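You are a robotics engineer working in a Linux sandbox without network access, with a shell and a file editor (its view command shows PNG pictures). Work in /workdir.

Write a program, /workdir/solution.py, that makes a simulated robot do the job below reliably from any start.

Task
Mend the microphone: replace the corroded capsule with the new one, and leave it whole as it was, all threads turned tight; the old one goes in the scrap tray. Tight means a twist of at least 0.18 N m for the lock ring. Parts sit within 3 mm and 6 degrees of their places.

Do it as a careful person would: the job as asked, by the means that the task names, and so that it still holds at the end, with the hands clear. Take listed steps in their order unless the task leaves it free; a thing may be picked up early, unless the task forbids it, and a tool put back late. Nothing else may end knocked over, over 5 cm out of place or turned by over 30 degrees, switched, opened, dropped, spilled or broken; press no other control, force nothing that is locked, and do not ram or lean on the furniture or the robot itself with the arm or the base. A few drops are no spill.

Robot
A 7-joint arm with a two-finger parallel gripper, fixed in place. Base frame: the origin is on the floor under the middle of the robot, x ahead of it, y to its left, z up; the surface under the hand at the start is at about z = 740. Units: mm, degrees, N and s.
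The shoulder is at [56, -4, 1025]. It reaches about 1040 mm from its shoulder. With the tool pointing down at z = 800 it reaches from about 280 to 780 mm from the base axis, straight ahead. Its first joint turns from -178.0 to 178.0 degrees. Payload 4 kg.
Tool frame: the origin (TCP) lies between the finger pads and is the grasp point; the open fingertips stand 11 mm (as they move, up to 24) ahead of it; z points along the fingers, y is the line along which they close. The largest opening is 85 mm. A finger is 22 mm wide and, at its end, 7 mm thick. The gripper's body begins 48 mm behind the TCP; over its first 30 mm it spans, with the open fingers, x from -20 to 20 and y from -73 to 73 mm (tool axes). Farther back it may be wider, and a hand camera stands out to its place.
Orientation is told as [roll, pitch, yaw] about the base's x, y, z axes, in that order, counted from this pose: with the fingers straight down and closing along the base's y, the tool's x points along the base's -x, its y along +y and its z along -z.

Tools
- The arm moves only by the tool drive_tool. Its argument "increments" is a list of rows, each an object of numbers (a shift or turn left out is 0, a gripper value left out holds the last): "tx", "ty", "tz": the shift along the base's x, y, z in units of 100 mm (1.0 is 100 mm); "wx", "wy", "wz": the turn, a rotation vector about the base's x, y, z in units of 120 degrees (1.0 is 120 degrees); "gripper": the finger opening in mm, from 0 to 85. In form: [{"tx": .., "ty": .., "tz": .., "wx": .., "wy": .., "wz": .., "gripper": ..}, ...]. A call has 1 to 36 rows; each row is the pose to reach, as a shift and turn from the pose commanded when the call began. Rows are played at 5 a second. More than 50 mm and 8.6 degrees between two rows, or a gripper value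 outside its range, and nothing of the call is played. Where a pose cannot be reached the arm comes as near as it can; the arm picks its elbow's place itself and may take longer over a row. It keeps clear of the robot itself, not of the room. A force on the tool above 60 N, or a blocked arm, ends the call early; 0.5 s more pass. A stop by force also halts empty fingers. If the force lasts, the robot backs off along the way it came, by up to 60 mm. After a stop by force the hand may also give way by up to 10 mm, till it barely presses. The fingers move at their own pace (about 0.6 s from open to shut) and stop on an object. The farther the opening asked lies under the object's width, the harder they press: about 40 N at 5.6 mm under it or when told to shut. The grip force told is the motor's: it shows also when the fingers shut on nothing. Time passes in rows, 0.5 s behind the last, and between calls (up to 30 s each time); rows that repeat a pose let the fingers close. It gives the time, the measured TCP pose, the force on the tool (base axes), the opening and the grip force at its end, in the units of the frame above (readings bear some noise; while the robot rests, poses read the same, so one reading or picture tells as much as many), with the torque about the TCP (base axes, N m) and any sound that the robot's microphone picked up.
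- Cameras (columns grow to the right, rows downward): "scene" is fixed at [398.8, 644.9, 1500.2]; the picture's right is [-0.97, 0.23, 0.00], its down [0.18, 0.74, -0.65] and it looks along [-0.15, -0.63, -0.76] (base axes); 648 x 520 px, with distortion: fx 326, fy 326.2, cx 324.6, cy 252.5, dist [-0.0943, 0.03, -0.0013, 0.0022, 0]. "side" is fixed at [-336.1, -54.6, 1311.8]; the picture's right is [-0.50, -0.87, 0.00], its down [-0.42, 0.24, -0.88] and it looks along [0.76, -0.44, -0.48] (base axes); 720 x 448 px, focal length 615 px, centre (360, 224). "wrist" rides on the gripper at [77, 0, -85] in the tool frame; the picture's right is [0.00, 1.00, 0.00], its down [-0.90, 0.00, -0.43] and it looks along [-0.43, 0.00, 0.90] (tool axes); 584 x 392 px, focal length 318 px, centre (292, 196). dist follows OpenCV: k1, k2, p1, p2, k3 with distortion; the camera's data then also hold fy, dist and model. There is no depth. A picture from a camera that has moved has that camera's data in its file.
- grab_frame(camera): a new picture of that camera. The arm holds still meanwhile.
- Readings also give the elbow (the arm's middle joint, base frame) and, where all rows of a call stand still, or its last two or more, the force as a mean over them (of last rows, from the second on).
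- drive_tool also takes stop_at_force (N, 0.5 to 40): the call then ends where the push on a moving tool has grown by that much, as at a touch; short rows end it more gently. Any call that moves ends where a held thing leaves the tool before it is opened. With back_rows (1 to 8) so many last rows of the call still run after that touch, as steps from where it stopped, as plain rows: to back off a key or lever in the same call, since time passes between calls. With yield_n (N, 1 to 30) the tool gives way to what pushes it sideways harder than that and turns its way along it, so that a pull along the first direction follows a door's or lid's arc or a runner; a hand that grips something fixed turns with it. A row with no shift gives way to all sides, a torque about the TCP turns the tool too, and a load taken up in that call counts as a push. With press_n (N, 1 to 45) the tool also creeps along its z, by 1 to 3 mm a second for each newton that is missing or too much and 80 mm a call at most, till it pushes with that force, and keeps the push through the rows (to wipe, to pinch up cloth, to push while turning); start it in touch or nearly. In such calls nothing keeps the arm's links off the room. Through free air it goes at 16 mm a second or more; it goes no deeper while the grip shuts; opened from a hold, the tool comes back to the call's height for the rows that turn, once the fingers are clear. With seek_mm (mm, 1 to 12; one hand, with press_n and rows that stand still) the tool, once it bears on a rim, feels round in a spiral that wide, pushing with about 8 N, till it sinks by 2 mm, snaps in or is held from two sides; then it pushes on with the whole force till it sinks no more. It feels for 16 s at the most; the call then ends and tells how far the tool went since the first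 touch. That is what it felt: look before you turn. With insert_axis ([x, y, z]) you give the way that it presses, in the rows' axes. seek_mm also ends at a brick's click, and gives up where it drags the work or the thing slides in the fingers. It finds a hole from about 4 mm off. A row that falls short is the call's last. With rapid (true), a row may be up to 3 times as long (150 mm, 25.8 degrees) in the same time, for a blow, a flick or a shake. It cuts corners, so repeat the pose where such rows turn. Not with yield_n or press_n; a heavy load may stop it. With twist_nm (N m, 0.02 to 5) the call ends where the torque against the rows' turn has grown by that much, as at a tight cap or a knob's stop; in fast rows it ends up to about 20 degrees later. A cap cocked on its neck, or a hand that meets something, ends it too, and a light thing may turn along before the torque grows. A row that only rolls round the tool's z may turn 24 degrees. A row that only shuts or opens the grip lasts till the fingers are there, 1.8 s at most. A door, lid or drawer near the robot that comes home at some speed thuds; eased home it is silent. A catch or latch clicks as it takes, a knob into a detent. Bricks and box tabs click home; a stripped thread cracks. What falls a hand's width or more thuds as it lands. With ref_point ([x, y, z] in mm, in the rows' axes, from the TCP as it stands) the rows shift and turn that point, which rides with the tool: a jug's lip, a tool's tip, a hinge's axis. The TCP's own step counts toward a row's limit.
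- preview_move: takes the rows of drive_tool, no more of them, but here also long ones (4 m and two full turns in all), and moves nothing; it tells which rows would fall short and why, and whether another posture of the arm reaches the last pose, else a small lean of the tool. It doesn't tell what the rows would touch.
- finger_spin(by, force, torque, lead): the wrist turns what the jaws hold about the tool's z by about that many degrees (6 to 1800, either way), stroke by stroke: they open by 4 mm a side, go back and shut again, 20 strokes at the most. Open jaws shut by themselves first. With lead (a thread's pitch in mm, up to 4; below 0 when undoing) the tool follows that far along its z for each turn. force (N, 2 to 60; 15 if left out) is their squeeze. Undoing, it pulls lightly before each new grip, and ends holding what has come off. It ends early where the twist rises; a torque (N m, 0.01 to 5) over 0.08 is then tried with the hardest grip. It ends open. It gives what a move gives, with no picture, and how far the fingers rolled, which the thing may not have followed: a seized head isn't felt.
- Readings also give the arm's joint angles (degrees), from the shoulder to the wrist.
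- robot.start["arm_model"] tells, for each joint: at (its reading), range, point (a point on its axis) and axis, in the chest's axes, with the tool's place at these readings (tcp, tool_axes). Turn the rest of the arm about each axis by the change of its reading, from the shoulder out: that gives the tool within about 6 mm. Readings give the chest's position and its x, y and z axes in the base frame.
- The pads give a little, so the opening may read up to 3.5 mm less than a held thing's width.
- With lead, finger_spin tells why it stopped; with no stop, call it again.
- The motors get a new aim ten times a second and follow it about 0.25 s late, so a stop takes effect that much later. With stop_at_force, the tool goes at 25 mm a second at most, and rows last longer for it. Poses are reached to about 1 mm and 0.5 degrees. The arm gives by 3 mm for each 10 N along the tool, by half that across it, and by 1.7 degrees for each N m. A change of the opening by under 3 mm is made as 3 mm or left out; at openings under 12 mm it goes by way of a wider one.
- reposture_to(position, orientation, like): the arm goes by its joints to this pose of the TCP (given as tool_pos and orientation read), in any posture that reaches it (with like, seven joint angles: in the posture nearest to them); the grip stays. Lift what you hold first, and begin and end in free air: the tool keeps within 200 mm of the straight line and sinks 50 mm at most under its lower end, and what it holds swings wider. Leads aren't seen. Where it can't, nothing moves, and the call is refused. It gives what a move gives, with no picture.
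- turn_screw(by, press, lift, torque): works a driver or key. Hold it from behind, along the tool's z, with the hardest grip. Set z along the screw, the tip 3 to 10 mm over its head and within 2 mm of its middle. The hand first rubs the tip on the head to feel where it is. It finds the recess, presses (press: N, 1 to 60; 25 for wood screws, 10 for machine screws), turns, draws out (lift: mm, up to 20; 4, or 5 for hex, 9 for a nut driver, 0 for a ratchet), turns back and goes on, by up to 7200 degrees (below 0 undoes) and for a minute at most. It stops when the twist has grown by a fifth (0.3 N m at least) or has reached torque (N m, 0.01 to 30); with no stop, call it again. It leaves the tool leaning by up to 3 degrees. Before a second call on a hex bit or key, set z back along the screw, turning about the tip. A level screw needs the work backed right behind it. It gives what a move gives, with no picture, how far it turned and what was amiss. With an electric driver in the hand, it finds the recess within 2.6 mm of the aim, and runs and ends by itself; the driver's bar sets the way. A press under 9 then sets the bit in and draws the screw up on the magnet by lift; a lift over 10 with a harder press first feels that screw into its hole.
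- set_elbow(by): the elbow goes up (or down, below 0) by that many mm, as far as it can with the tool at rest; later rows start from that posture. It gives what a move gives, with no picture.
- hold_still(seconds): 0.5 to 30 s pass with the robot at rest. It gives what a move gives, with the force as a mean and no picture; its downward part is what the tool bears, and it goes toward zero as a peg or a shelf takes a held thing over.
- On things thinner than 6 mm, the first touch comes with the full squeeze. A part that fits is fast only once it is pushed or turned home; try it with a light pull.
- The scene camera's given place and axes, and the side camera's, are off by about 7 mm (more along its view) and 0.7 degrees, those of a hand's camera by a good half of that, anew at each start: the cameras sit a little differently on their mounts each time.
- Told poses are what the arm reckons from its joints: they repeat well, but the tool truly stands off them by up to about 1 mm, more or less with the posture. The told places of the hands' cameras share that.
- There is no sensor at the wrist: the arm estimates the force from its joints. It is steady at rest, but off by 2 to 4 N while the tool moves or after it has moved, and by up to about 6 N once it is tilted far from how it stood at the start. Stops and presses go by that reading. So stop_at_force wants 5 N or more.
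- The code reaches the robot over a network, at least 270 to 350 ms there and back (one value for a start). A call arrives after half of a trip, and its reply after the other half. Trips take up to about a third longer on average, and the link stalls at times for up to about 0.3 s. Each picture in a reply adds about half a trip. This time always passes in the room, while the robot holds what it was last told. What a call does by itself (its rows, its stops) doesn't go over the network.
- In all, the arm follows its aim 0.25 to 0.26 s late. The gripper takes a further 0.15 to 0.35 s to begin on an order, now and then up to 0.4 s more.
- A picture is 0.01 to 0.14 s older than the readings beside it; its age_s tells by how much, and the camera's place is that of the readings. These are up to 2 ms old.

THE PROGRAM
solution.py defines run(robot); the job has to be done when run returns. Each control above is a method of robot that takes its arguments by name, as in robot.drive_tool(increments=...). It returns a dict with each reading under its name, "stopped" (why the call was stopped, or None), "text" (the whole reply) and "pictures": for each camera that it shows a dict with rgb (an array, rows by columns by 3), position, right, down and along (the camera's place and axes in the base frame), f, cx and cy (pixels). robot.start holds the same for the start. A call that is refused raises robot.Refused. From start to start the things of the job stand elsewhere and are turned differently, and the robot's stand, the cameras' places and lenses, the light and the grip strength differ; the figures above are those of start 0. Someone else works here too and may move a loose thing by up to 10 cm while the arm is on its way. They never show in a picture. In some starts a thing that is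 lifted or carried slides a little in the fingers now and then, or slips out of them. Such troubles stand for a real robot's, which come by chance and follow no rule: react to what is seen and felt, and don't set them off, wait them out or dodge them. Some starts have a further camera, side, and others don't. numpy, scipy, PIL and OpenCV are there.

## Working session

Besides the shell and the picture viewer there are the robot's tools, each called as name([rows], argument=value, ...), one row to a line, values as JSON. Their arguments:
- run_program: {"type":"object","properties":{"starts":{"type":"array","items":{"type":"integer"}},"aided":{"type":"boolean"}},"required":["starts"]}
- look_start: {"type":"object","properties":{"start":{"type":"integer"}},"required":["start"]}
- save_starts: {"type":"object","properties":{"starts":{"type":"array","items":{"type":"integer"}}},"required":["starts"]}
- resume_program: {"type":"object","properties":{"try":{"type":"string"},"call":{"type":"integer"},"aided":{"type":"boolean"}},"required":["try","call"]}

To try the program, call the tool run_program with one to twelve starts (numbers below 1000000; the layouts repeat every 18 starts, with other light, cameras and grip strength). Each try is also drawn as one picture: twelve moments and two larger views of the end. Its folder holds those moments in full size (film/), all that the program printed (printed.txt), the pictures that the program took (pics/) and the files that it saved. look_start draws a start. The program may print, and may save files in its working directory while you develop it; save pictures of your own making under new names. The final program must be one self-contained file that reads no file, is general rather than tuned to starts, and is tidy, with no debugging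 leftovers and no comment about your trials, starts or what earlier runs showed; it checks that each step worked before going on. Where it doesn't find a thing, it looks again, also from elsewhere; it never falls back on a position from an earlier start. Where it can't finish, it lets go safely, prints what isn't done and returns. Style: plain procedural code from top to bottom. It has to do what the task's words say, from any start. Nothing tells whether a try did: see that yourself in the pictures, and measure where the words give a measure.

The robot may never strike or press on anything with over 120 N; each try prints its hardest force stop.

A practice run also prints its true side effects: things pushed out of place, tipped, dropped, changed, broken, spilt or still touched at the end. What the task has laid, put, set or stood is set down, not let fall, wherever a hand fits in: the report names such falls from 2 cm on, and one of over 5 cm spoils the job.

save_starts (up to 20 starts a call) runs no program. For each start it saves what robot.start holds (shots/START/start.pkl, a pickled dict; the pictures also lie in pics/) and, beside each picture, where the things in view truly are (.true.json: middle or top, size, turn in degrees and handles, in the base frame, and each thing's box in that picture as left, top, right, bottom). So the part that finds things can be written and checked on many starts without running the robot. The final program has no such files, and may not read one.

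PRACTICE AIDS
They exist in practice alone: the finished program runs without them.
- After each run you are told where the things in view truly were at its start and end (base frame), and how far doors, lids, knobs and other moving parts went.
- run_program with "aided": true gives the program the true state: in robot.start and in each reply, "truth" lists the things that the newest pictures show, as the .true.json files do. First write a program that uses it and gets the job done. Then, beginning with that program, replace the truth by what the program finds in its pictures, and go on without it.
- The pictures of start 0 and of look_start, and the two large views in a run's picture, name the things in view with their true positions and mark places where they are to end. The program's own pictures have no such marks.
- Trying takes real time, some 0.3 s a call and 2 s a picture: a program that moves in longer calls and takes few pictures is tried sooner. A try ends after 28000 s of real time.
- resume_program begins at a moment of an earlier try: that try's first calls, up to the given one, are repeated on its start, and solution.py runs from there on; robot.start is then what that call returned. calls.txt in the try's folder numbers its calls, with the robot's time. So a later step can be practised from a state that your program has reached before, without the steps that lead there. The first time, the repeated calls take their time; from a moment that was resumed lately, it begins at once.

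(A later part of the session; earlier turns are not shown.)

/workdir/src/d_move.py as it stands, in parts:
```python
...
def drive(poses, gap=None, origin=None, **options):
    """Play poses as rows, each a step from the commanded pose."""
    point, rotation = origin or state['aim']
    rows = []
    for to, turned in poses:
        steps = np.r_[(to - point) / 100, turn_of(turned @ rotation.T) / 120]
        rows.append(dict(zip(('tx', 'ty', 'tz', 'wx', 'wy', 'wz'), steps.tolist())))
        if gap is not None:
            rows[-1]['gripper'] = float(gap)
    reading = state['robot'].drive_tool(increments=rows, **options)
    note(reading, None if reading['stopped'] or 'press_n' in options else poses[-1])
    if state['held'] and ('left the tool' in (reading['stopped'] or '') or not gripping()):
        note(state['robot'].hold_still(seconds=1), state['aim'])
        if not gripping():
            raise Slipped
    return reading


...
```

run_program(starts=[18,20,22,23,24,27,28,29,30,31,32,33], aided=true)

```text
start 18: the program ran to its end; ended at 522 s after 205 calls; force stops 0; side effects: none; picture: runs/021_start18/film.png
truly, at the start (base frame, mm): studio microphone middle [226.0, -388.0, 783.0], turned -167.0 degrees; foam windshield middle [226.0, -388.0, 862.0], turned -167.0 degrees; capsule middle [103.0, -546.0, 750.0], turned -20.0 degrees; lock ring middle [226.0, -388.0, 820.0], turned -167.0 degrees; scrap tray top [375.0, -535.0, 744.0], turned 0.0 degrees; safety tape middle [-90.0, -407.0, 748.0], turned 176.0 degrees; master tape middle [-90.0, -315.0, 748.0], turned -177.0 degrees; label middle [-75.0, -586.0, 815.0], turned 180.0 degrees; drive middle [-90.0, -497.0, 748.0], turned -178.0 degrees; mailer left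 inner wall middle [-212.0, -374.0, 741.0], turned to 0.0 degrees (shut 90.0, open 0.0); mailer left wall top middle [-249.0, -374.0, 741.0], turned to 0.0 degrees (shut 90.0, open 0.0); mailer left outer wall middle [-287.0, -374.0, 741.0], turned to -0.0 degrees (shut 90.0, open 0.0); label feeder middle [-75.0, -626.0, 777.0], turned 180.0 degrees; capsule holder middle [48.0, -558.0, 749.0], turned -174.0 degrees; mailer left front ear middle [-301.0, -286.0, 741.0], turned to -0.0 degrees (shut 90.0, open 0.0); mailer left back ear middle [-301.0, -461.0, 741.0], turned to 0.0 degrees (shut 90.0, open 0.0)
truly, at the end (base frame, mm): studio microphone middle [226.0, -388.0, 783.0], turned -167.0 degrees; mesh basket middle [83.0, -337.0, 763.0], turned 77.0 degrees; foam windshield middle [225.0, -518.0, 768.0], turned -173.0 degrees; capsule middle [226.0, -388.0, 841.0], turned 13.0 degrees; lock ring middle [105.0, -458.0, 748.0], turned -5.0 degrees; corroded capsule middle [400.0, -534.0, 754.0], turned -89.0 degrees; scrap tray top [376.0, -536.0, 744.0], turned 0.0 degrees; capsule holder middle [48.0, -558.0, 749.0], turned -174.0 degrees; master tape middle [-90.0, -315.0, 748.0], turned -177.0 degrees; safety tape middle [-90.0, -407.0, 748.0], turned 176.0 degrees; label middle [-75.0, -586.0, 815.0], turned 180.0 degrees
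truly, parts that move: mailer left inner wall turns from 90 (shut) to 0 (open) degrees: 0 at the start, 0 to 0 on the way, 0 at the end; mailer left wall top turns from 90 (shut) to 0 (open) degrees: 0 at the start, 0 to 0 on the way, 0 at the end; mailer left outer wall turns from 90 (shut) to 0 (open) degrees: -0 at the start, -0 to -0 on the way, -0 at the end; mailer left front ear turns from 90 (shut) to 0 (open) degrees: -0 at the start, -0 to -0 on the way, -0 at the end; mailer left back ear turns from 90 (shut) to 0 (open) degrees: 0 at the start, 0 to 0 on the way, 0 at the end; mailer left lid wing turns from 90 (shut) to 0 (open) degrees: 0 at the start, 0 to 0 on the way, 0 at the end
the basket slipped out of the fingers
ion.py", line 722, in locate
    raise RuntimeError(f'the {name} was not found')
RuntimeError: the basket was not found

calls 205 pics 57 sim 521.3 real 559

start 20: the program ran to its end; ended at 743 s after 244 calls; force stops 0; side effects: none; picture: runs/021_start20/film.png
truly, at the start (base frame, mm): studio microphone middle [107.0, -651.0, 783.0], turned 163.0 degrees; foam windshield middle [107.0, -651.0, 862.0], turned 163.0 degrees; capsule middle [164.0, -522.0, 750.0], turned -143.0 degrees; lock ring middle [107.0, -651.0, 820.0], turned 163.0 degrees; scrap tray top [275.0, -635.0, 744.0], turned 0.0 degrees; terminal nut middle [360.0, -400.0, 748.0], turned 180.0 degrees; terminal nut middle [360.0, -460.0, 748.0], turned 180.0 degrees; fuse cap middle [360.0, -525.0, 753.0], turned 180.0 degrees
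truly, at the end (base frame, mm): studio microphone middle [106.0, -647.0, 783.0], turned 161.0 degrees; foam windshield middle [106.0, -648.0, 862.0], turned 163.0 degrees; capsule middle [106.0, -647.0, 841.0], turned -19.0 degrees; lock ring middle [106.0, -647.0, 820.0], turned 158.0 degrees; corroded capsule middle [296.0, -634.0, 754.0], turned -89.0 degrees; scrap tray top [275.0, -635.0, 744.0], turned 0.0 degrees; leaflet middle [120.0, -841.0, 873.0], turned 180.0 degrees; capsule holder middle [-30.0, -626.0, 749.0], turned 180.0 degrees; scrap tray middle [275.0, -635.0, 751.0], turned -180.0 degrees; label middle [-175.0, -686.0, 815.0], turned 180.0 degrees; screening can middle [360.0, -660.0, 769.0], turned -180.0 degrees; pointer knob middle [360.0, -590.0, 748.0], turned -180.0 degrees; label feeder middle [-175.0, -726.0, 777.0], turned 180.0 degrees; fuse cap middle [360.0, -525.0, 753.0], turned 180.0 degrees; screening can middle [430.0, -660.0, 769.0], turned -180.0 degrees; terminal nut middle [360.0, -460.0, 748.0], turned 180.0 degrees
truly, parts that move: mailer left inner wall turns from 90 (shut) to 0 (open) degrees: 0 at the start, 0 to 0 on the way, 0 at the end; mailer left wall top turns from 90 (shut) to 0 (open) degrees: 0 at the start, 0 to 0 on the way, 0 at the end; mailer left back ear turns from 90 (shut) to 0 (open) degrees: 0 at the start, 0 to 0 on the way, 0 at the end; mailer left outer wall turns from 90 (shut) to 0 (open) degrees: -0 at the start, -0 to -0 on the way, -0 at the end
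calls 244 pics 62 sim 743.0 real 819

start 22: the program ran to its end; ended at 675 s after 236 calls; force stops 0; side effects: none; picture: runs/021_start22/film.png
truly, at the start (base frame, mm): studio microphone middle [439.0, -397.0, 783.0], turned -134.0 degrees; foam windshield middle [439.0, -397.0, 862.0], turned -134.0 degrees; capsule middle [352.0, -570.0, 750.0], turned -104.0 degrees; lock ring middle [439.0, -397.0, 820.0], turned -134.0 degrees; scrap tray top [643.0, -325.0, 744.0], turned 45.0 degrees; terminal nut middle [537.0, -99.0, 748.0], turned -135.0 degrees; terminal nut middle [580.0, -141.0, 748.0], turned -135.0 degrees; fuse cap middle [626.0, -187.0, 753.0], turned -135.0 degrees; lamp lens middle [629.0, -92.0, 749.0], turned -135.0 degrees; pointer knob middle [675.0, -138.0, 748.0], turned -135.0 degrees; pointer knob middle [672.0, -233.0, 748.0], turned -135.0 degrees
truly, at the end (base frame, mm): studio microphone middle [438.0, -395.0, 783.0], turned -133.0 degrees; foam windshield middle [438.0, -397.0, 862.0], turned -133.0 degrees; capsule middle [438.0, -396.0, 841.0], turned -133.0 degrees; lock ring middle [438.0, -395.0, 820.0], turned 42.0 degrees; corroded capsule middle [657.0, -311.0, 754.0], turned 136.0 degrees; scrap tray top [644.0, -325.0, 744.0], turned 45.0 degrees; capsule holder middle [421.0, -534.0, 749.0], turned -135.0 degrees; leaflet middle [695.0, -542.0, 873.0], turned -137.0 degrees; scrap tray middle [644.0, -325.0, 751.0], turned -135.0 degrees; label middle [361.0, -679.0, 815.0], turned -135.0 degrees; safety tape middle [224.0, -564.0, 748.0], turned -139.0 degrees; fuse cap middle [626.0, -187.0, 753.0], turned -135.0 degrees; drive middle [288.0, -627.0, 748.0], turned -133.0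 degrees; screening can middle [721.0, -283.0, 769.0], turned -135.0 degrees; pointer knob middle [672.0, -233.0, 748.0], turned -135.0 degrees; terminal nut middle [580.0, -141.0, 748.0], turned -135.0 degrees
truly, parts that move: mailer left inner wall turns from 90 (shut) to 0 (open) degrees: 0 at the start, 0 to 0 on the way, 0 at the end; mailer left wall top turns from 90 (shut) to 0 (open) degrees: 0 at the start, 0 to 0 on the way, 0 at the end; mailer left outer wall turns from 90 (shut) to 0 (open) degrees: -0 at the start, -0 to -0 on the way, -0 at the end; mailer left back ear turns from 90 (shut) to 0 (open) degrees: 0 at the start, 0 to 0 on the way, 0 at the end; mailer left lid wing turns from 90 (shut) to 0 (open) degrees: 0 at the start, 0 to 0 on the way, 0 at the end; mailer left front ear turns from 90 (shut) to 0 (open) degrees: -0 at the start, -0 to -0 on the way, -0 at the end
calls 236 pics 58 sim 674.4 real 777

start 23: the program ran to its end; ended at 697 s after 239 calls; force stops 0; side effects: none; picture: runs/021_start23/film.png
truly, at the start (base frame, mm): studio microphone middle [417.0, -305.0, 783.0], turned -132.0 degrees; foam windshield middle [417.0, -305.0, 862.0], turned -132.0 degrees; capsule middle [305.0, -494.0, 750.0], turned 41.0 degrees; lock ring middle [417.0, -305.0, 820.0], turned -132.0 degrees; scrap tray top [537.0, -219.0, 744.0], turned 45.0 degrees; terminal nut middle [474.0, -35.0, 748.0], turned -135.0 degrees; fuse cap middle [520.0, -81.0, 753.0], turned -135.0 degrees; terminal nut middle [431.0, 7.0, 748.0], turned -135.0 degrees; lamp lens middle [523.0, 14.0, 749.0], turned -135.0 degrees; pointer knob middle [569.0, -32.0, 748.0], turned -135.0 degrees; pointer knob middle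 [566.0, -127.0, 748.0], turned -135.0 degrees; pointer knob middle [615.0, -78.0, 748.0], turned -135.0 degrees; screening can middle [615.0, -177.0, 769.0], turned -135.0 degrees; screening can middle [665.0, -127.0, 769.0], turned -135.0 degrees; scrap tray middle [537.0, -219.0, 751.0], turned -135.0 degrees; amplifier chassis middle [767.0, 74.0, 793.0], turned -135.0 degrees
truly, at the end (base frame, mm): studio microphone middle [417.0, -304.0, 783.0], turned -136.0 degrees; foam windshield middle [417.0, -303.0, 862.0], turned -135.0 degrees; capsule middle [417.0, -304.0, 841.0], turned 44.0 degrees; lock ring middle [417.0, -304.0, 820.0], turned 25.0 degrees; corroded capsule middle [551.0, -204.0, 754.0], turned -44.0 degrees; scrap tray top [538.0, -219.0, 744.0], turned 45.0 degrees; leaflet middle [557.0, -442.0, 873.0], turned -136.0 degrees; scrap tray middle [538.0, -219.0, 751.0], turned -135.0 degrees; capsule holder middle [315.0, -428.0, 749.0], turned -135.0 degrees; screening can middle [615.0, -177.0, 769.0], turned -135.0 degrees; pointer knob middle [566.0, -127.0, 748.0], turned -135.0 degrees; fuse cap middle [520.0, -81.0, 753.0], turned -135.0 degrees; label middle [255.0, -573.0, 815.0], turned -135.0 degrees; terminal nut middle [474.0, -35.0, 748.0], turned -135.0 degrees; screening can middle [665.0, -127.0, 769.0], turned -135.0 degrees; pointer knob middle [615.0, -78.0, 748.0], turned -135.0 degrees
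truly, parts that move: mailer left inner wall turns from 90 (shut) to 0 (open) degrees: 0 at the start, 0 to 0 on the way, 0 at the end; mailer left wall top turns from 90 (shut) to 0 (open) degrees: 0 at the start, 0 to 0 on the way, 0 at the end; mailer left lid wing turns from 90 (shut) to 0 (open) degrees: 0 at the start, 0 to 0 on the way, 0 at the end; mailer left back ear turns from 90 (shut) to 0 (open) degrees: 0 at the start, 0 to 0 on the way, 0 at the end; mailer left outer wall turns from 90 (shut) to 0 (open) degrees: -0 at the start, -0 to -0 on the way, -0 at the end; mailer lid turns from 90 (shut) to 0 (open) degrees: -0 at the start, -0 to -0 on the way, -0 at the end
calls 239 pics 58 sim 696.6 real 768

start 24: the program ran to its end; ended at 696 s after 236 calls; force stops 0; side effects: none; picture: runs/021_start24/film.png
truly, at the start (base frame, mm): studio microphone middle [530.0, -377.0, 783.0], turned -159.0 degrees; foam windshield middle [530.0, -377.0, 862.0], turned -159.0 degrees; capsule middle [407.0, -566.0, 750.0], turned -132.0 degrees; lock ring middle [530.0, -377.0, 820.0], turned -159.0 degrees; scrap tray top [714.0, -325.0, 744.0], turned 45.0 degrees; capsule holder middle [491.0, -534.0, 749.0], turned -135.0 degrees; terminal nut middle [651.0, -142.0, 748.0], turned -135.0 degrees; terminal nut middle [608.0, -99.0, 748.0], turned -135.0 degrees; fuse cap middle [696.0, -188.0, 753.0], turned -135.0 degrees; scrap tray middle [714.0, -325.0, 751.0], turned -135.0 degrees; pointer knob middle [742.0, -234.0, 748.0], turned -135.0 degrees; master tape middle [230.0, -499.0, 748.0], turned -132.0 degrees; leaflet middle [735.0, -543.0, 873.0], turned -132.0 degrees; safety tape middle [295.0, -564.0,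 748.0], turned -139.0 degrees; screening can middle [792.0, -283.0, 769.0], turned -135.0 degrees; lamp lens middle [700.0, -92.0, 749.0], turned -135.0 degrees
truly, at the end (base frame, mm): studio microphone middle [530.0, -377.0, 783.0], turned -160.0 degrees; foam windshield middle [530.0, -378.0, 862.0], turned -161.0 degrees; capsule middle [530.0, -377.0, 841.0], turned -160.0 degrees; lock ring middle [530.0, -377.0, 820.0], turned -173.0 degrees; corroded capsule middle [734.0, -313.0, 754.0], turned -44.0 degrees; scrap tray top [715.0, -325.0, 744.0], turned 45.0 degrees; capsule holder middle [491.0, -534.0, 749.0], turned -135.0 degrees; leaflet middle [735.0, -543.0, 873.0], turned -132.0 degrees; scrap tray middle [715.0, -325.0, 751.0], turned -135.0 degrees; fuse cap middle [696.0, -188.0, 753.0], turned -135.0 degrees; screening can middle [792.0, -283.0, 769.0], turned -135.0 degrees; label middle [432.0, -679.0, 815.0], turned -135.0 degrees; pointer knob middle [742.0, -234.0, 748.0], turned -135.0 degrees; terminal nut middle [651.0, -142.0, 748.0], turned -135.0 degrees; terminal nut middle [608.0, -99.0, 748.0], turned -135.0 degrees; safety tape middle [295.0, -564.0, 748.0], turned -139.0 degrees
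truly, parts that move: mailer left inner wall turns from 90 (shut) to 0 (open) degrees: 0 at the start, 0 to 0 on the way, 0 at the end; mailer left wall top turns from 90 (shut) to 0 (open) degrees: 0 at the start, 0 to 0 on the way, 0 at the end; mailer left back ear turns from 90 (shut) to 0 (open) degrees: 0 at the start, 0 to 0 on the way, 0 at the end; mailer left outer wall turns from 90 (shut) to 0 (open) degrees: -0 at the start, -0 to -0 on the way, -0 at the end; mailer left lid wing turns from 90 (shut) to 0 (open) degrees: 0 at the start, 0 to 0 on the way, 0 at the end; mailer lid turns from 90 (shut) to 0 (open) degrees: -0 at the start, -0 to -0 on the way, -0 at the end
calls 236 pics 58 sim 696.2 real 820

start 27: the program ran to its end; ended at 672 s after 236 calls; force stops 0; side effects: none; picture: runs/021_start27/film.png
truly, at the start (base frame, mm): studio microphone middle [282.0, -474.0, 783.0], turned 177.0 degrees; foam windshield middle [282.0, -474.0, 862.0], turned 177.0 degrees; capsule middle [273.0, -638.0, 750.0], turned -54.0 degrees; lock ring middle [282.0, -474.0, 820.0], turned 177.0 degrees; scrap tray top [425.0, -585.0, 744.0], turned 0.0 degrees; capsule holder middle [120.0, -575.0, 749.0], turned -180.0 degrees; master tape middle [-40.0, -365.0, 748.0], turned -177.0 degrees; safety tape middle [-40.0, -457.0, 748.0], turned 176.0 degrees; label middle [-25.0, -636.0, 815.0], turned 180.0 degrees; drive middle [-40.0, -547.0, 748.0], turned -178.0 degrees
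truly, at the end (base frame, mm): studio microphone middle [281.0, -472.0, 783.0], turned 175.0 degrees; foam windshield middle [280.0, -473.0, 862.0], turned 176.0 degrees; capsule middle [281.0, -472.0, 841.0], turned -5.0 degrees; lock ring middle [281.0, -472.0, 820.0], turned -15.0 degrees; corroded capsule middle [444.0, -587.0, 754.0], turned -90.0 degrees; scrap tray top [425.0, -585.0, 744.0], turned 0.0 degrees; scrap tray middle [425.0, -585.0, 751.0], turned -180.0 degrees; capsule holder middle [120.0, -575.0, 749.0], turned 180.0 degrees; fuse cap middle [510.0, -475.0, 753.0], turned 180.0 degrees; leaflet middle [273.0, -789.0, 873.0], turned 177.0 degrees; screening can middle [510.0, -610.0, 769.0], turned -180.0 degrees; terminal nut middle [510.0, -410.0, 748.0], turned 180.0 degrees; pointer knob middle [510.0, -540.0, 748.0], turned -180.0 degrees; terminal nut middle [510.0, -350.0, 748.0], turned 180.0 degrees; label middle [-25.0, -636.0, 815.0], turned 180.0 degrees; pointer knob middle [580.0, -475.0, 748.0], turned -180.0 degrees
truly, parts that move: mailer left inner wall turns from 90 (shut) to 0 (open) degrees: 0 at the start, 0 to 0 on the way, 0 at the end; mailer left wall top turns from 90 (shut) to 0 (open) degrees: 0 at the start, 0 to 0 on the way, 0 at the end; mailer left back ear turns from 90 (shut) to 0 (open) degrees: 0 at the start, 0 to 0 on the way, 0 at the end
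calls 236 pics 58 sim 672.2 real 755

start 28: the program ran to its end; ended at 816 s after 274 calls; force stops 0; side effects: none; picture: runs/021_start28/film.png
truly, at the start (base frame, mm): studio microphone middle [246.0, -548.0, 783.0], turned -174.0 degrees; foam windshield middle [246.0, -548.0, 862.0], turned -174.0 degrees; capsule middle [165.0, -444.0, 750.0], turned -5.0 degrees; lock ring middle [246.0, -548.0, 820.0], turned -174.0 degrees; scrap tray top [425.0, -535.0, 744.0], turned 0.0 degrees; label middle [-25.0, -586.0, 815.0], turned 180.0 degrees; safety tape middle [-40.0, -407.0, 748.0], turned 176.0 degrees; master tape middle [-40.0, -315.0, 748.0], turned -177.0 degrees; drive middle [-40.0, -497.0, 748.0], turned -178.0 degrees; mailer left inner wall middle [-162.0, -374.0, 741.0], turned to 0.0 degrees (shut 90.0, open 0.0); capsule holder middle [120.0, -525.0, 749.0], turned -180.0 degrees; label feeder middle [-25.0, -626.0, 777.0], turned 180.0 degrees; mailer left wall top middle [-199.0, -374.0, 741.0], turned to 0.0 degrees (shut 90.0, open 0.0); mailer left outer wall middle [-237.0, -374.0, 741.0], turned to -0.0 degrees (shut 90.0, open 0.0); mailer left back ear middle [-251.0, -461.0, 741.0], turned to 0.0 degrees (shut 90.0, open 0.0); mailer left front ear middle [-251.0, -286.0, 741.0], turned to -0.0 degrees (shut 90.0, open 0.0)
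truly, at the end (base frame, mm): studio microphone middle [242.0, -549.0, 783.0], turned 46.0 degrees; foam windshield middle [242.0, -550.0, 862.0], turned -173.0 degrees; capsule middle [241.0, -549.0, 841.0], turned -134.0 degrees; lock ring middle [242.0, -549.0, 820.0], turned -26.0 degrees; corroded capsule middle [445.0, -536.0, 754.0], turned -90.0 degrees; scrap tray top [425.0, -535.0, 744.0], turned 0.0 degrees; leaflet middle [269.0, -732.0, 873.0], turned 180.0 degrees; capsule holder middle [120.0, -525.0, 749.0], turned 180.0 degrees; scrap tray middle [425.0, -535.0, 751.0], turned -180.0 degrees; label middle [-25.0, -586.0, 815.0], turned 180.0 degrees; screening can middle [510.0, -560.0, 769.0], turned -180.0 degrees; label feeder middle [-25.0, -626.0, 777.0], turned 180.0 degrees; pointer knob middle [510.0, -490.0, 748.0], turned -180.0 degrees; drive middle [-40.0, -497.0, 748.0], turned -178.0 degrees; fuse cap middle [510.0, -425.0, 753.0], turned 180.0 degrees; screening can middle [580.0, -560.0, 769.0], turned -180.0 degrees
truly, parts that move: mailer left inner wall turns from 90 (shut) to 0 (open) degrees: 0 at the start, 0 to 0 on the way, 0 at the end; mailer left wall top turns from 90 (shut) to 0 (open) degrees: 0 at the start, 0 to 0 on the way, 0 at the end; mailer left outer wall turns from 90 (shut) to 0 (open) degrees: -0 at the start, -0 to -0 on the way, -0 at the end; mailer left back ear turns from 90 (shut) to 0 (open) degrees: 0 at the start, 0 to 0 on the way, 0 at the end; mailer left front ear turns from 90 (shut) to 0 (open) degrees: -0 at the start, -0 to -0 on the way, -0 at the end
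the new capsule slipped out of the fingers
calls 274 pics 68 sim 815.4 real 938

start 29: the program ran to its end; ended at 577 s after 226 calls; force stops 0; side effects: none; picture: runs/021_start29/film.png
truly, at the start (base frame, mm): studio microphone middle [476.0, -290.0, 783.0], turned -133.0 degrees; foam windshield middle [476.0, -290.0, 862.0], turned -133.0 degrees; capsule middle [314.0, -395.0, 750.0], turned -143.0 degrees; lock ring middle [476.0, -290.0, 820.0], turned -133.0 degrees; scrap tray top [643.0, -184.0, 744.0], turned 45.0 degrees; scrap tray middle [643.0, -184.0, 751.0], turned -135.0 degrees; leaflet middle [718.0, -394.0, 873.0], turned -137.0 degrees; capsule holder middle [311.0, -326.0, 749.0], turned -140.0 degrees; screening can middle [721.0, -141.0, 769.0], turned -135.0 degrees; fuse cap middle [626.0, -46.0, 753.0], turned -135.0 degrees; pointer knob middle [672.0, -92.0, 748.0], turned -135.0 degrees; label middle [361.0, -538.0, 815.0], turned -135.0 degrees; terminal nut middle [580.0, 0.0, 748.0], turned -135.0 degrees; terminal nut middle [537.0, 42.0, 748.0], turned -135.0 degrees; screening can middle [771.0, -92.0, 769.0], turned -135.0 degrees; pointer knob middle [721.0, -42.0, 748.0], turned -135.0 degrees
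truly, at the end (base frame, mm): studio microphone middle [475.0, -289.0, 783.0], turned -133.0 degrees; mesh basket middle [558.0, -39.0, 770.0], turned -110.0 degrees; foam windshield middle [468.0, -161.0, 768.0], turned -120.0 degrees; capsule middle [475.0, -289.0, 841.0], turned 47.0 degrees; lock ring middle [367.0, -201.0, 748.0], turned 91.0 degrees; corroded capsule middle [659.0, -170.0, 754.0], turned -44.0 degrees; scrap tray top [644.0, -184.0, 744.0], turned 45.0 degrees; fuse cap middle [626.0, -46.0, 753.0], turned -135.0 degrees; terminal nut middle [580.0, 0.0, 748.0], turned -135.0 degrees; pointer knob middle [672.0, -92.0, 748.0], turned -135.0 degrees; scrap tray middle [644.0, -184.0, 751.0], turned -135.0 degrees; terminal nut middle [537.0, 42.0, 748.0], turned -135.0 degrees; screening can middle [721.0, -141.0, 769.0], turned -135.0 degrees; pointer knob middle [675.0, 4.0, 748.0], turned -135.0 degrees; lamp lens middle [629.0, 49.0, 749.0], turned -135.0 degrees; pointer knob middle [721.0, -42.0, 748.0], turned -135.0 degrees
truly, parts that move: mailer left inner wall turns from 90 (shut) to 0 (open) degrees: 0 at the start, 0 to 0 on the way, 0 at the end; mailer left wall top turns from 90 (shut) to 0 (open) degrees: 0 at the start, 0 to 0 on the way, 0 at the end; mailer left outer wall turns from 90 (shut) to 0 (open) degrees: -0 at the start, -0 to -0 on the way, -0 at the end; mailer left back ear turns from 90 (shut) to 0 (open) degrees: 0 at the start, 0 to 0 on the way, 0 at the end; mailer left lid wing turns from 90 (shut) to 0 (open) degrees: 0 at the start, 0 to 0 on the way, 0 at the end; mailer left front ear turns from 90 (shut) to 0 (open) degrees: -0 at the start, -0 to -0 on the way, -0 at the end
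ion.py", line 722, in locate
    raise RuntimeError(f'the {name} was not found')
RuntimeError: the basket was not found

calls 226 pics 67 sim 576.4 real 572

start 30: the program ran to its end; ended at 704 s after 244 calls; force stops 0; side effects: none; picture: runs/021_start30/film.png
truly, at the start (base frame, mm): studio microphone middle [125.0, -526.0, 783.0], turned 177.0 degrees; foam windshield middle [125.0, -526.0, 862.0], turned 177.0 degrees; capsule middle [78.0, -668.0, 750.0], turned -119.0 degrees; lock ring middle [125.0, -526.0, 820.0], turned 177.0 degrees; scrap tray top [275.0, -635.0, 744.0], turned 0.0 degrees; terminal nut middle [360.0, -400.0, 748.0], turned 180.0 degrees; terminal nut middle [360.0, -460.0, 748.0], turned 180.0 degrees; lamp lens middle [430.0, -460.0, 749.0], turned 180.0 degrees; fuse cap middle [360.0, -525.0, 753.0], turned 180.0 degrees; pointer knob middle [430.0, -525.0, 748.0], turned -180.0 degrees; pointer knob middle [360.0, -590.0, 748.0], turned -180.0 degrees; pointer knob middle [430.0, -590.0, 748.0], turned -180.0 degrees; scrap tray middle [275.0, -635.0, 751.0], turned 180.0 degrees
truly, at the end (base frame, mm): studio microphone middle [125.0, -526.0, 783.0], turned -153.0 degrees; foam windshield middle [126.0, -527.0, 862.0], turned 177.0 degrees; capsule middle [125.0, -527.0, 841.0], turned -153.0 degrees; lock ring middle [125.0, -526.0, 820.0], turned 162.0 degrees; corroded capsule middle [296.0, -636.0, 754.0], turned 90.0 degrees; scrap tray top [276.0, -635.0, 744.0], turned 0.0 degrees; capsule holder middle [-30.0, -625.0, 749.0], turned 180.0 degrees; scrap tray middle [276.0, -635.0, 751.0], turned -180.0 degrees; fuse cap middle [360.0, -525.0, 753.0], turned 180.0 degrees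; leaflet middle [133.0, -845.0, 873.0], turned 178.0 degrees; screening can middle [360.0, -660.0, 769.0], turned -180.0 degrees; pointer knob middle [360.0, -590.0, 748.0], turned -180.0 degrees; terminal nut middle [360.0, -460.0, 748.0], turned 180.0 degrees; terminal nut middle [360.0, -400.0, 748.0], turned 180.0 degrees; label middle [-175.0, -686.0, 815.0], turned 180.0 degrees; pointer knob middle [430.0, -525.0, 748.0], turned -180.0 degrees
truly, parts that move: mailer left inner wall turns from 90 (shut) to 0 (open) degrees: 0 at the start, 0 to 0 on the way, 0 at the end; mailer left wall top turns from 90 (shut) to 0 (open) degrees: 0 at the start, 0 to 0 on the way, 0 at the end; mailer left back ear turns from 90 (shut) to 0 (open) degrees: 0 at the start, 0 to 0 on the way, 0 at the end
the ring slipped out of the fingers
calls 244 pics 62 sim 704.3 real 838

start 31: the program ran to its end; ended at 678 s after 237 calls; force stops 0; side effects: none; picture: runs/021_start31/film.png
truly, at the start (base frame, mm): studio microphone middle [438.0, -289.0, 783.0], turned -142.0 degrees; foam windshield middle [438.0, -289.0, 862.0], turned -142.0 degrees; capsule middle [359.0, -468.0, 750.0], turned -109.0 degrees; lock ring middle [438.0, -289.0, 820.0], turned -142.0 degrees; scrap tray top [573.0, -184.0, 744.0], turned 45.0 degrees; label middle [290.0, -538.0, 815.0], turned -135.0 degrees; safety tape middle [153.0, -422.0, 748.0], turned -139.0 degrees; drive middle [217.0, -486.0, 748.0], turned -133.0 degrees; master tape middle [88.0, -357.0, 748.0], turned -132.0 degrees; capsule holder middle [350.0, -393.0, 749.0], turned -135.0 degrees; label feeder middle [319.0, -566.0, 777.0], turned -135.0 degrees; mailer left inner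 wall middle [43.0, -485.0, 741.0], turned to 0.0 degrees (shut 90.0, open 0.0); mailer left wall top middle [17.0, -511.0, 741.0], turned to 0.0 degrees (shut 90.0, open 0.0); mailer left outer wall middle [-10.0, -538.0, 741.0], turned to -0.0 degrees (shut 90.0, open 0.0); mailer left back ear middle [42.0, -609.0, 741.0], turned to 0.0 degrees (shut 90.0, open 0.0); mailer left lid wing middle [100.0, -676.0, 741.0], turned to 0.0 degrees (shut 90.0, open 0.0)
truly, at the end (base frame, mm): studio microphone middle [438.0, -289.0, 783.0], turned -145.0 degrees; foam windshield middle [439.0, -288.0, 862.0], turned -140.0 degrees; capsule middle [438.0, -289.0, 841.0], turned 35.0 degrees; lock ring middle [438.0, -289.0, 820.0], turned 31.0 degrees; corroded capsule middle [589.0, -168.0, 754.0], turned -44.0 degrees; scrap tray top [573.0, -184.0, 744.0], turned 45.0 degrees; leaflet middle [616.0, -447.0, 873.0], turned -135.0 degrees; capsule holder middle [350.0, -393.0, 749.0], turned -135.0 degrees; scrap tray middle [573.0, -184.0, 751.0], turned -135.0 degrees; label middle [290.0, -538.0, 815.0], turned -135.0 degrees; screening can middle [651.0, -142.0, 769.0], turned -135.0 degrees; pointer knob middle [601.0, -92.0, 748.0], turned -135.0 degrees; fuse cap middle [555.0, -46.0, 753.0], turned -135.0 degrees; label feeder middle [319.0, -566.0, 777.0], turned -135.0 degrees; terminal nut middle [509.0, 0.0, 748.0], turned -135.0 degrees; drive middle [217.0, -486.0, 748.0], turned -133.0 degrees
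truly, parts that move: mailer left inner wall turns from 90 (shut) to 0 (open) degrees: 0 at the start, 0 to 0 on the way, 0 at the end; mailer left wall top turns from 90 (shut) to 0 (open) degrees: 0 at the start, 0 to 0 on the way, 0 at the end; mailer left outer wall turns from 90 (shut) to 0 (open) degrees: -0 at the start, -0 to -0 on the way, -0 at the end; mailer left back ear turns from 90 (shut) to 0 (open) degrees: 0 at the start, 0 to 0 on the way, 0 at the end; mailer left lid wing turns from 90 (shut) to 0 (open) degrees: 0 at the start, 0 to 0 on the way, 0 at the end
calls 237 pics 58 sim 678.2 real 789

start 32: the program ran to its end; ended at 647 s after 225 calls; force stops 0; side effects: none; picture: runs/021_start32/film.png
truly, at the start (base frame, mm): studio microphone middle [175.0, -571.0, 783.0], turned -163.0 degrees; foam windshield middle [175.0, -571.0, 862.0], turned -163.0 degrees; capsule middle [183.0, -447.0, 750.0], turned 112.0 degrees; lock ring middle [175.0, -571.0, 820.0], turned -163.0 degrees; scrap tray top [325.0, -585.0, 744.0], turned 0.0 degrees; capsule holder middle [20.0, -575.0, 749.0], turned -180.0 degrees; scrap tray middle [325.0, -585.0, 751.0], turned 180.0 degrees; terminal nut middle [410.0, -410.0, 748.0], turned 180.0 degrees; fuse cap middle [410.0, -475.0, 753.0], turned 180.0 degrees; terminal nut middle [410.0, -350.0, 748.0], turned 180.0 degrees; pointer knob middle [410.0, -540.0, 748.0], turned -180.0 degrees; screening can middle [410.0, -610.0, 769.0], turned -180.0 degrees; master tape middle [-140.0, -365.0, 748.0], turned -177.0 degrees; safety tape middle [-140.0, -457.0, 748.0], turned 176.0 degrees; leaflet middle [191.0, -783.0, 873.0], turned -178.0 degrees; label middle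 [-125.0, -636.0, 815.0], turned 180.0 degrees
truly, at the end (base frame, mm): studio microphone middle [176.0, -570.0, 783.0], turned -163.0 degrees; foam windshield middle [175.0, -571.0, 862.0], turned -160.0 degrees; capsule middle [176.0, -570.0, 841.0], turned -163.0 degrees; lock ring middle [176.0, -570.0, 820.0], turned 8.0 degrees; corroded capsule middle [346.0, -584.0, 754.0], turned 91.0 degrees; scrap tray top [325.0, -585.0, 744.0], turned 0.0 degrees; leaflet middle [191.0, -783.0, 873.0], turned -178.0 degrees; capsule holder middle [20.0, -575.0, 749.0], turned -180.0 degrees; scrap tray middle [325.0, -585.0, 751.0], turned -180.0 degrees; screening can middle [410.0, -610.0, 769.0], turned -180.0 degrees; pointer knob middle [410.0, -540.0, 748.0], turned -180.0 degrees; label middle [-125.0, -636.0, 815.0], turned 180.0 degrees; fuse cap middle [410.0, -475.0, 753.0], turned 180.0 degrees; screening can middle [480.0, -610.0, 769.0], turned -180.0 degrees; terminal nut middle [410.0, -410.0, 748.0], turned 180.0 degrees; label feeder middle [-125.0, -676.0, 777.0], turned 180.0 degrees
truly, parts that move: mailer left inner wall turns from 90 (shut) to 0 (open) degrees: 0 at the start, 0 to 0 on the way, 0 at the end; mailer left wall top turns from 90 (shut) to 0 (open) degrees: 0 at the start, 0 to 0 on the way, 0 at the end; mailer left back ear turns from 90 (shut) to 0 (open) degrees: 0 at the start, 0 to 0 on the way, 0 at the end
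calls 225 pics 55 sim 646.8 real 779

start 33: the program ran to its end; ended at 695 s after 221 calls; force stops 0; side effects: none; picture: runs/021_start33/film.png
truly, at the start (base frame, mm): studio microphone middle [214.0, -605.0, 783.0], turned -170.0 degrees; foam windshield middle [214.0, -605.0, 862.0], turned -170.0 degrees; capsule middle [191.0, -444.0, 750.0], turned 71.0 degrees; lock ring middle [214.0, -605.0, 820.0], turned -170.0 degrees; scrap tray top [375.0, -585.0, 744.0], turned 0.0 degrees; terminal nut middle [460.0, -350.0, 748.0], turned 180.0 degrees; terminal nut middle [460.0, -410.0, 748.0], turned 180.0 degrees; fuse cap middle [460.0, -475.0, 753.0], turned 180.0 degrees; scrap tray middle [375.0, -585.0, 751.0], turned 180.0 degrees; lamp lens middle [530.0, -410.0, 749.0], turned 180.0 degrees; pointer knob middle [460.0, -540.0, 748.0], turned -180.0 degrees; pointer knob middle [530.0, -475.0, 748.0], turned -180.0 degrees; screening can middle [460.0, -610.0, 769.0], turned -180.0 degrees; capsule holder middle [70.0, -575.0, 749.0], turned -180.0 degrees; pointer knob middle [530.0, -540.0, 748.0], turned -180.0 degrees; screening can middle [530.0, -610.0, 769.0], turned -180.0 degrees
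truly, at the end (base frame, mm): studio microphone middle [213.0, -603.0, 783.0], turned -172.0 degrees; foam windshield middle [212.0, -604.0, 862.0], turned -170.0 degrees; capsule middle [213.0, -603.0, 841.0], turned 8.0 degrees; lock ring middle [213.0, -603.0, 820.0], turned 176.0 degrees; corroded capsule middle [399.0, -586.0, 754.0], turned -90.0 degrees; scrap tray top [375.0, -585.0, 744.0], turned 0.0 degrees; leaflet middle [220.0, -791.0, 873.0], turned 180.0 degrees; capsule holder middle [70.0, -575.0, 749.0], turned 180.0 degrees; scrap tray middle [375.0, -585.0, 751.0], turned -180.0 degrees; screening can middle [460.0, -610.0, 769.0], turned -180.0 degrees; label middle [-75.0, -636.0, 815.0], turned 180.0 degrees; pointer knob middle [460.0, -540.0, 748.0], turned -180.0 degrees; label feeder middle [-75.0, -676.0, 777.0], turned 180.0 degrees; fuse cap middle [460.0, -475.0, 753.0], turned 180.0 degrees; screening can middle [530.0, -610.0, 769.0], turned -180.0 degrees; drive middle [-90.0, -547.0, 748.0], turned -178.0 degrees
truly, parts that move: mailer left inner wall turns from 90 (shut) to 0 (open) degrees: 0 at the start, 0 to 0 on the way, 0 at the end; mailer left wall top turns from 90 (shut) to 0 (open) degrees: 0 at the start, 0 to 0 on the way, 0 at the end; mailer left lid wing turns from 90 (shut) to 0 (open) degrees: 0 at the start, 0 to 0 on the way, 0 at the end; mailer left back ear turns from 90 (shut) to 0 (open) degrees: 0 at the start, 0 to 0 on the way, 0 at the end
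calls 221 pics 55 sim 695.1 real 778
```

```bash
cd /workdir && for s in 18 20 22 23 24 27 28 29 30 31 32 33; do echo "== $s"; grep -h '!!\|left the tool\|find_lost' runs/021_start$s/log.txt | sed 's/^ *//; s/drive_tool //; s/; the commanded pose.*//' | cut -c1-200; done
```

```text
== 18
!! SLID old capsule #135 in tool [-0.5 -0.  17.9] -> [-0.7  0.2 21.3] T [375.0, -534.0, 924.0] y-59.0 t0 tool <[ 375.5 -534.4  945.3] yaw -59.3 tilt 0.2> gap 12.10
!! MOVED old capsule #142 [ 365. -535.  766.] -> T [400.0, -534.0, 755.0] y-89.0 t96 tool <[ 362.4 -534.7  839.8] yaw -89.9 tilt 12.0>
!! SLID basket #179 in tool [-0.4  0.3 15.9] -> [ -2.9  37.3 168.5] T [68.0, -340.0, 767.0] y43.0 t104 tool <[ 105.7 -336.1  935.4] yaw -82.0 tilt 0.5> gap 16.70
#179 {} t 475.50 [105.7, -336.1, 935.4] F [0.2, -1.3, 0.7] Mz -0.09 gap 16.70 2.60 [] stopped in row 4: the held thing left the tool
!! SLID basket #180 in tool [ -2.9  37.3 168.5] -> [ -3.9  22.4 172.2] T [83.0, -337.0, 763.0] y77.0 t94 tool <[ 105.8 -336.3  935.2] yaw -82.1 tilt 0.5> gap 0.00
> find_lost #180 t477
< find_lost None ['microphone', 'holder', 'tray', 'foam', 'ring', 'basket'] ['new capsule']
== 20
!! MOVED microphone #133 [ 107. -651.  783.] -> T [106.0, -647.0, 783.0] y161.0 t0 tool <[ 107.4 -650.7  884.6] yaw -19.6 tilt 0.1>
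!! MOVED old capsule #141 [ 266. -636.  766.] -> T [296.0, -634.0, 754.0] y-89.0 t100 tool <[ 262.7 -634.4  836.1] yaw -90.3 tilt 12.0>
!! MOVED basket #172 [ 265. -517.  770.] -> T [228.0, -548.0, 770.0] y-179.0 t0 tool <[ 265.8 -516.5  830.4] yaw -68.1 tilt 0.3>
!! MOVED basket #174 [ 228. -548.  770.] -> T [222.0, -553.0, 770.0] y-179.0 t0 tool <[ 265.6 -516.7  945.3] yaw -68.1 tilt 0.3>
!! SLID foam #234 in tool [1.8 0.7 4.5] -> [ 1.8 -0.1  2.1] T [107.0, -648.0, 901.0] y164.0 t3 tool <[ 106.8 -646.2  903.1] yaw -85.5 tilt 0.3> gap 57.60
== 22
!! SLID new capsule #39 in tool [-0.9 -0.4 15. ] -> [-0.4 -0.1 12.8] T [419.0, -266.0, 782.0] y114.0 t108 tool <[ 419.  -265.6  794.8] yaw 114.5 tilt 0.1> gap 49.50
!! MOVED old capsule #143 [ 637. -333.  766.] -> T [657.0, -311.0, 754.0] y136.0 t100 tool <[ 633.7 -334.8  836.8] yaw -44.9 tilt 12.1>
!! SLID foam #226 in tool [ 1.5 -0.3  3.9] -> [1.3 0.  1.6] T [438.0, -396.0, 903.0] y-133.0 t1 tool <[ 437.1 -395.   904.6] yaw -47.1 tilt 0.1> gap 57.30
== 23
!! SLID ring #104 in tool [-0.4  0.5 16.5] -> [-0.1 -0.7 19.6] T [417.0, -305.0, 827.0] y-103.0 t0 tool <[ 416.9 -304.2  846.6] yaw 169.4 tilt 0.5> gap 57.90
!! MOVED old capsule #145 [ 531. -226.  766.] -> T [552.0, -204.0, 754.0] y-44.0 t100 tool <[ 529.9 -228.5  836.6] yaw -44.9 tilt 12.1>
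#226 {} t 668.40 [412.7, -166.1, 772.7] F [0.2, 0.0, 1.3] Mz 0.11 gap 50.40 2.90 [] stopped in row 3: the held thing left the tool
!! SLID foam #229 in tool [-0.3  1.1  4.7] -> [-0.4  0.6  1.3] T [417.0, -303.0, 904.0] y-134.0 t1 tool <[ 417.7 -302.8  905.3] yaw -40.1 tilt 0.1> gap 57.30
== 24
!! MOVED old capsule #142 [ 711. -336.  767.] -> T [734.0, -313.0, 754.0] y-44.0 t100 tool <[ 705.5 -335.8  837.4] yaw -45.2 tilt 11.7>
!! SLID foam #226 in tool [ 0.7 -0.3  4.8] -> [0.8 0.5 2.5] T [531.0, -379.0, 903.0] y-160.0 t2 tool <[ 530.7 -378.1  905.5] yaw -38.7 tilt 0.2> gap 57.00
== 27
!! MOVED old capsule #142 [ 414. -587.  766.] -> T [444.0, -587.0, 754.0] y-90.0 t100 tool <[ 411.  -585.6  837.3] yaw -90.2 tilt 11.6>
!! SLID foam #226 in tool [1.1 0.2 5.1] -> [ 0.5 -0.3  1.9] T [281.0, -473.0, 905.0] y176.0 t1 tool <[ 280.5 -472.7  906.9] yaw -65.4 tilt 0.1> gap 56.70
== 28
!! SLID new capsule #57 in tool [-0.1 -0.  25.7] -> [-263.3  118.1   43.5] T [298.0, -246.0, 751.0] y96.0 t100 tool <[ 184.6 -432.4  944.9] yaw -154.1 tilt 37.2> gap 0.00
#57 {} t 124.20 [184.6, -432.4, 944.9] F [-1.5, -0.5, -0.9] Mz 0.03 gap 0.00 34.80 ['heard: thud'] stopped in row 8: the held thing left the tool
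!! SLID new capsule #58 in tool [-263.3  118.1   43.5] -> [-265.2  123.9   43.2] T [297.0, -240.0, 750.0] y85.0 t100 tool <[ 184.6 -432.3  944.8] yaw -154.1 tilt 37.2> gap 0.00
> find_lost #58 t126
< find_lost None ['microphone', 'holder', 'tray', 'new capsule'] ['old capsule', 'basket', 'ring', 'foam']
!! SLID foam #119 in tool [-0.5  0.7  2.3] -> [-0.3  0.1 -4.2] T [275.0, -416.0, 806.0] y-164.0 t0 tool <[ 275.2 -416.2  801.8] yaw -63.0 tilt 0.2> gap 56.80
!! MOVED microphone #141 [ 246. -548.  783.] -> T [241.0, -549.0, 783.0] y46.0 t0 tool <[ 243.2 -548.7  849.5] yaw 5.0 tilt 0.3>
!! SLID ring #141 in tool [-0.4 -0.3 16. ] -> [-1.1  0.2 22.5] T [242.0, -549.0, 827.0] y59.0 t0 tool <[ 243.2 -548.7  849.5] yaw 5.0 tilt 0.3> gap 57.20
!! MOVED basket #141 [ 246. -548.  850.] -> T [241.0, -549.0, 850.0] y31.0 t0 tool <[ 243.2 -548.7  849.5] yaw 5.0 tilt 0.3>
!! SLID old capsule #177 in tool [ 0.7  0.2 17.6] -> [ 0.9  0.6 20.2] T [408.0, -536.0, 796.0] y-90.0 t12 tool <[ 412.9 -535.1  815.6] yaw -90.2 tilt 12.2> gap 12.00
!! MOVED old capsule #181 [ 415. -536.  766.] -> T [445.0, -536.0, 754.0] y-90.0 t100 tool <[ 412.4 -535.1  838.7] yaw -90.1 tilt 12.2>
!! SLID foam #264 in tool [ 0.2 -0.2  4.3] -> [0.7 0.2 1.7] T [242.0, -550.0, 904.0] y-172.0 t2 tool <[ 242.  -549.3  905.7] yaw -71.0 tilt 0.2> gap 56.40
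== 29
!! MOVED old capsule #142 [ 637. -191.  766.] -> T [659.0, -170.0, 754.0] y-44.0 t100 tool <[ 634.6 -193.2  836.6] yaw -45.0 tilt 12.0>
!! MOVED basket #172 [ 547. -101.  770.] -> T [558.0, -39.0, 770.0] y-110.0 t0 tool <[ 547.1 -101.1  830.2] yaw -11.8 tilt 0.0>
== 30
!! SLID ring #87 in tool [-0.8 -0.2 16.2] -> [ 1.1 -0.2 87.3] T [125.0, -526.0, 823.0] y-163.0 t0 tool <[ 125.3 -526.1  910.3] yaw 117.7 tilt 0.6> gap 12.50
#87 {'stop_at_force': 10} t 276.80 [125.3, -526.1, 910.3] F [-0.5, 0.5, -0.6] Mz -0.04 gap 12.50 2.60 [] stopped in row 3: the held thing left the tool
> find_lost #88 t279
< find_lost None ['microphone', 'holder', 'tray', 'new capsule', 'foam'] ['old capsule', 'basket', 'ring']
!! SLID ring #110 in tool [-0.7  0.1 13.1] -> [-0.9 -0.1  8.3] T [124.0, -527.0, 823.0] y-130.0 t0 tool <[ 124.8 -527.4  831.3] yaw -24.1 tilt 0.4> gap 57.80
!! SLID ring #115 in tool [-0.9 -0.1  8.3] -> [-0.7 -0.2  6. ] T [25.0, -437.0, 788.0] y164.0 t0 tool <[  24.8 -437.7  794. ] yaw -94.4 tilt 0.2> gap 56.80
!! MOVED old capsule #152 [ 266. -636.  766.] -> T [296.0, -636.0, 754.0] y90.0 t100 tool <[ 262.6 -636.2  837.5] yaw -90.3 tilt 11.9>
!! SLID new capsule #169 in tool [-0.4  0.1 18.7] -> [-0.1 -0.4 20.9] T [126.0, -527.0, 855.0] y-150.0 t1 tool <[ 125.7 -526.8  875.9] yaw -149.9 tilt 0.3> gap 11.90
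!! SLID ring #206 in tool [-0.3  0.5 16. ] -> [ 1.2  0.2 10.7] T [125.0, -529.0, 921.0] y175.0 t0 tool <[ 125.1 -527.8  931.7] yaw -83.3 tilt 0.3> gap 56.80
!! SLID foam #234 in tool [-0.6 -0.3  4.5] -> [0.3 0.5 1.8] T [125.0, -528.0, 904.0] y176.0 t2 tool <[ 125.4 -527.6  905.8] yaw -82.7 tilt 0.3> gap 56.40
== 31
!! SLID ring #103 in tool [-1.1  0.3 16.3] -> [ 1.1  0.1 17.9] T [438.0, -289.0, 828.0] y-110.0 t1 tool <[ 439.  -289.2  845.9] yaw 172.7 tilt 0.4> gap 57.40
!! MOVED old capsule #143 [ 567. -190.  766.] -> T [589.0, -168.0, 754.0] y-44.0 t100 tool <[ 565.2 -193.1  837.1] yaw -45.0 tilt 11.9>
!! SLID foam #227 in tool [-0.4 -0.4  4.5] -> [-0.9  0.1  2.1] T [438.0, -288.0, 904.0] y-139.0 t1 tool <[ 438.8 -288.5  906.1] yaw -36.9 tilt 0.1> gap 56.40
== 32
!! SLID ring #89 in tool [-0.3  0.1 16.2] -> [-1.4 -0.1 18.4] T [176.0, -572.0, 916.0] y-149.0 t0 tool <[ 175.4 -570.5  934.4] yaw 111.2 tilt 0.8> gap 57.30
!! MOVED old capsule #129 [ 315. -585.  766.] -> T [346.0, -584.0, 754.0] y91.0 t100 tool <[ 311.1 -585.2  837.6] yaw -89.8 tilt 12.0>
!! SLID new capsule #144 in tool [-0.5  0.6 19.2] -> [-0.7 -0.8 24.7] T [176.0, -570.0, 920.0] y-162.0 t1 tool <[ 175.1 -569.7  944.7] yaw -162.1 tilt 0.5> gap 12.00
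!! SLID foam #215 in tool [0.8 0.3 4.7] -> [0.8 0.2 1.5] T [175.0, -571.0, 902.0] y-160.0 t0 tool <[ 175.1 -570.2  903.5] yaw -78.8 tilt 0.3> gap 56.80
== 33
!! MOVED old capsule #128 [ 365. -586.  766.] -> T [399.0, -586.0, 754.0] y-90.0 t100 tool <[ 361.8 -585.8  836.9] yaw -90.2 tilt 11.9>
!! SLID foam #211 in tool [-0.2  0.3  4.6] -> [0.1 0.5 1.4] T [213.0, -605.0, 905.0] y-170.0 t2 tool <[ 213.5 -604.8  906.4] yaw -75.5 tilt 0.2> gap 57.20
```

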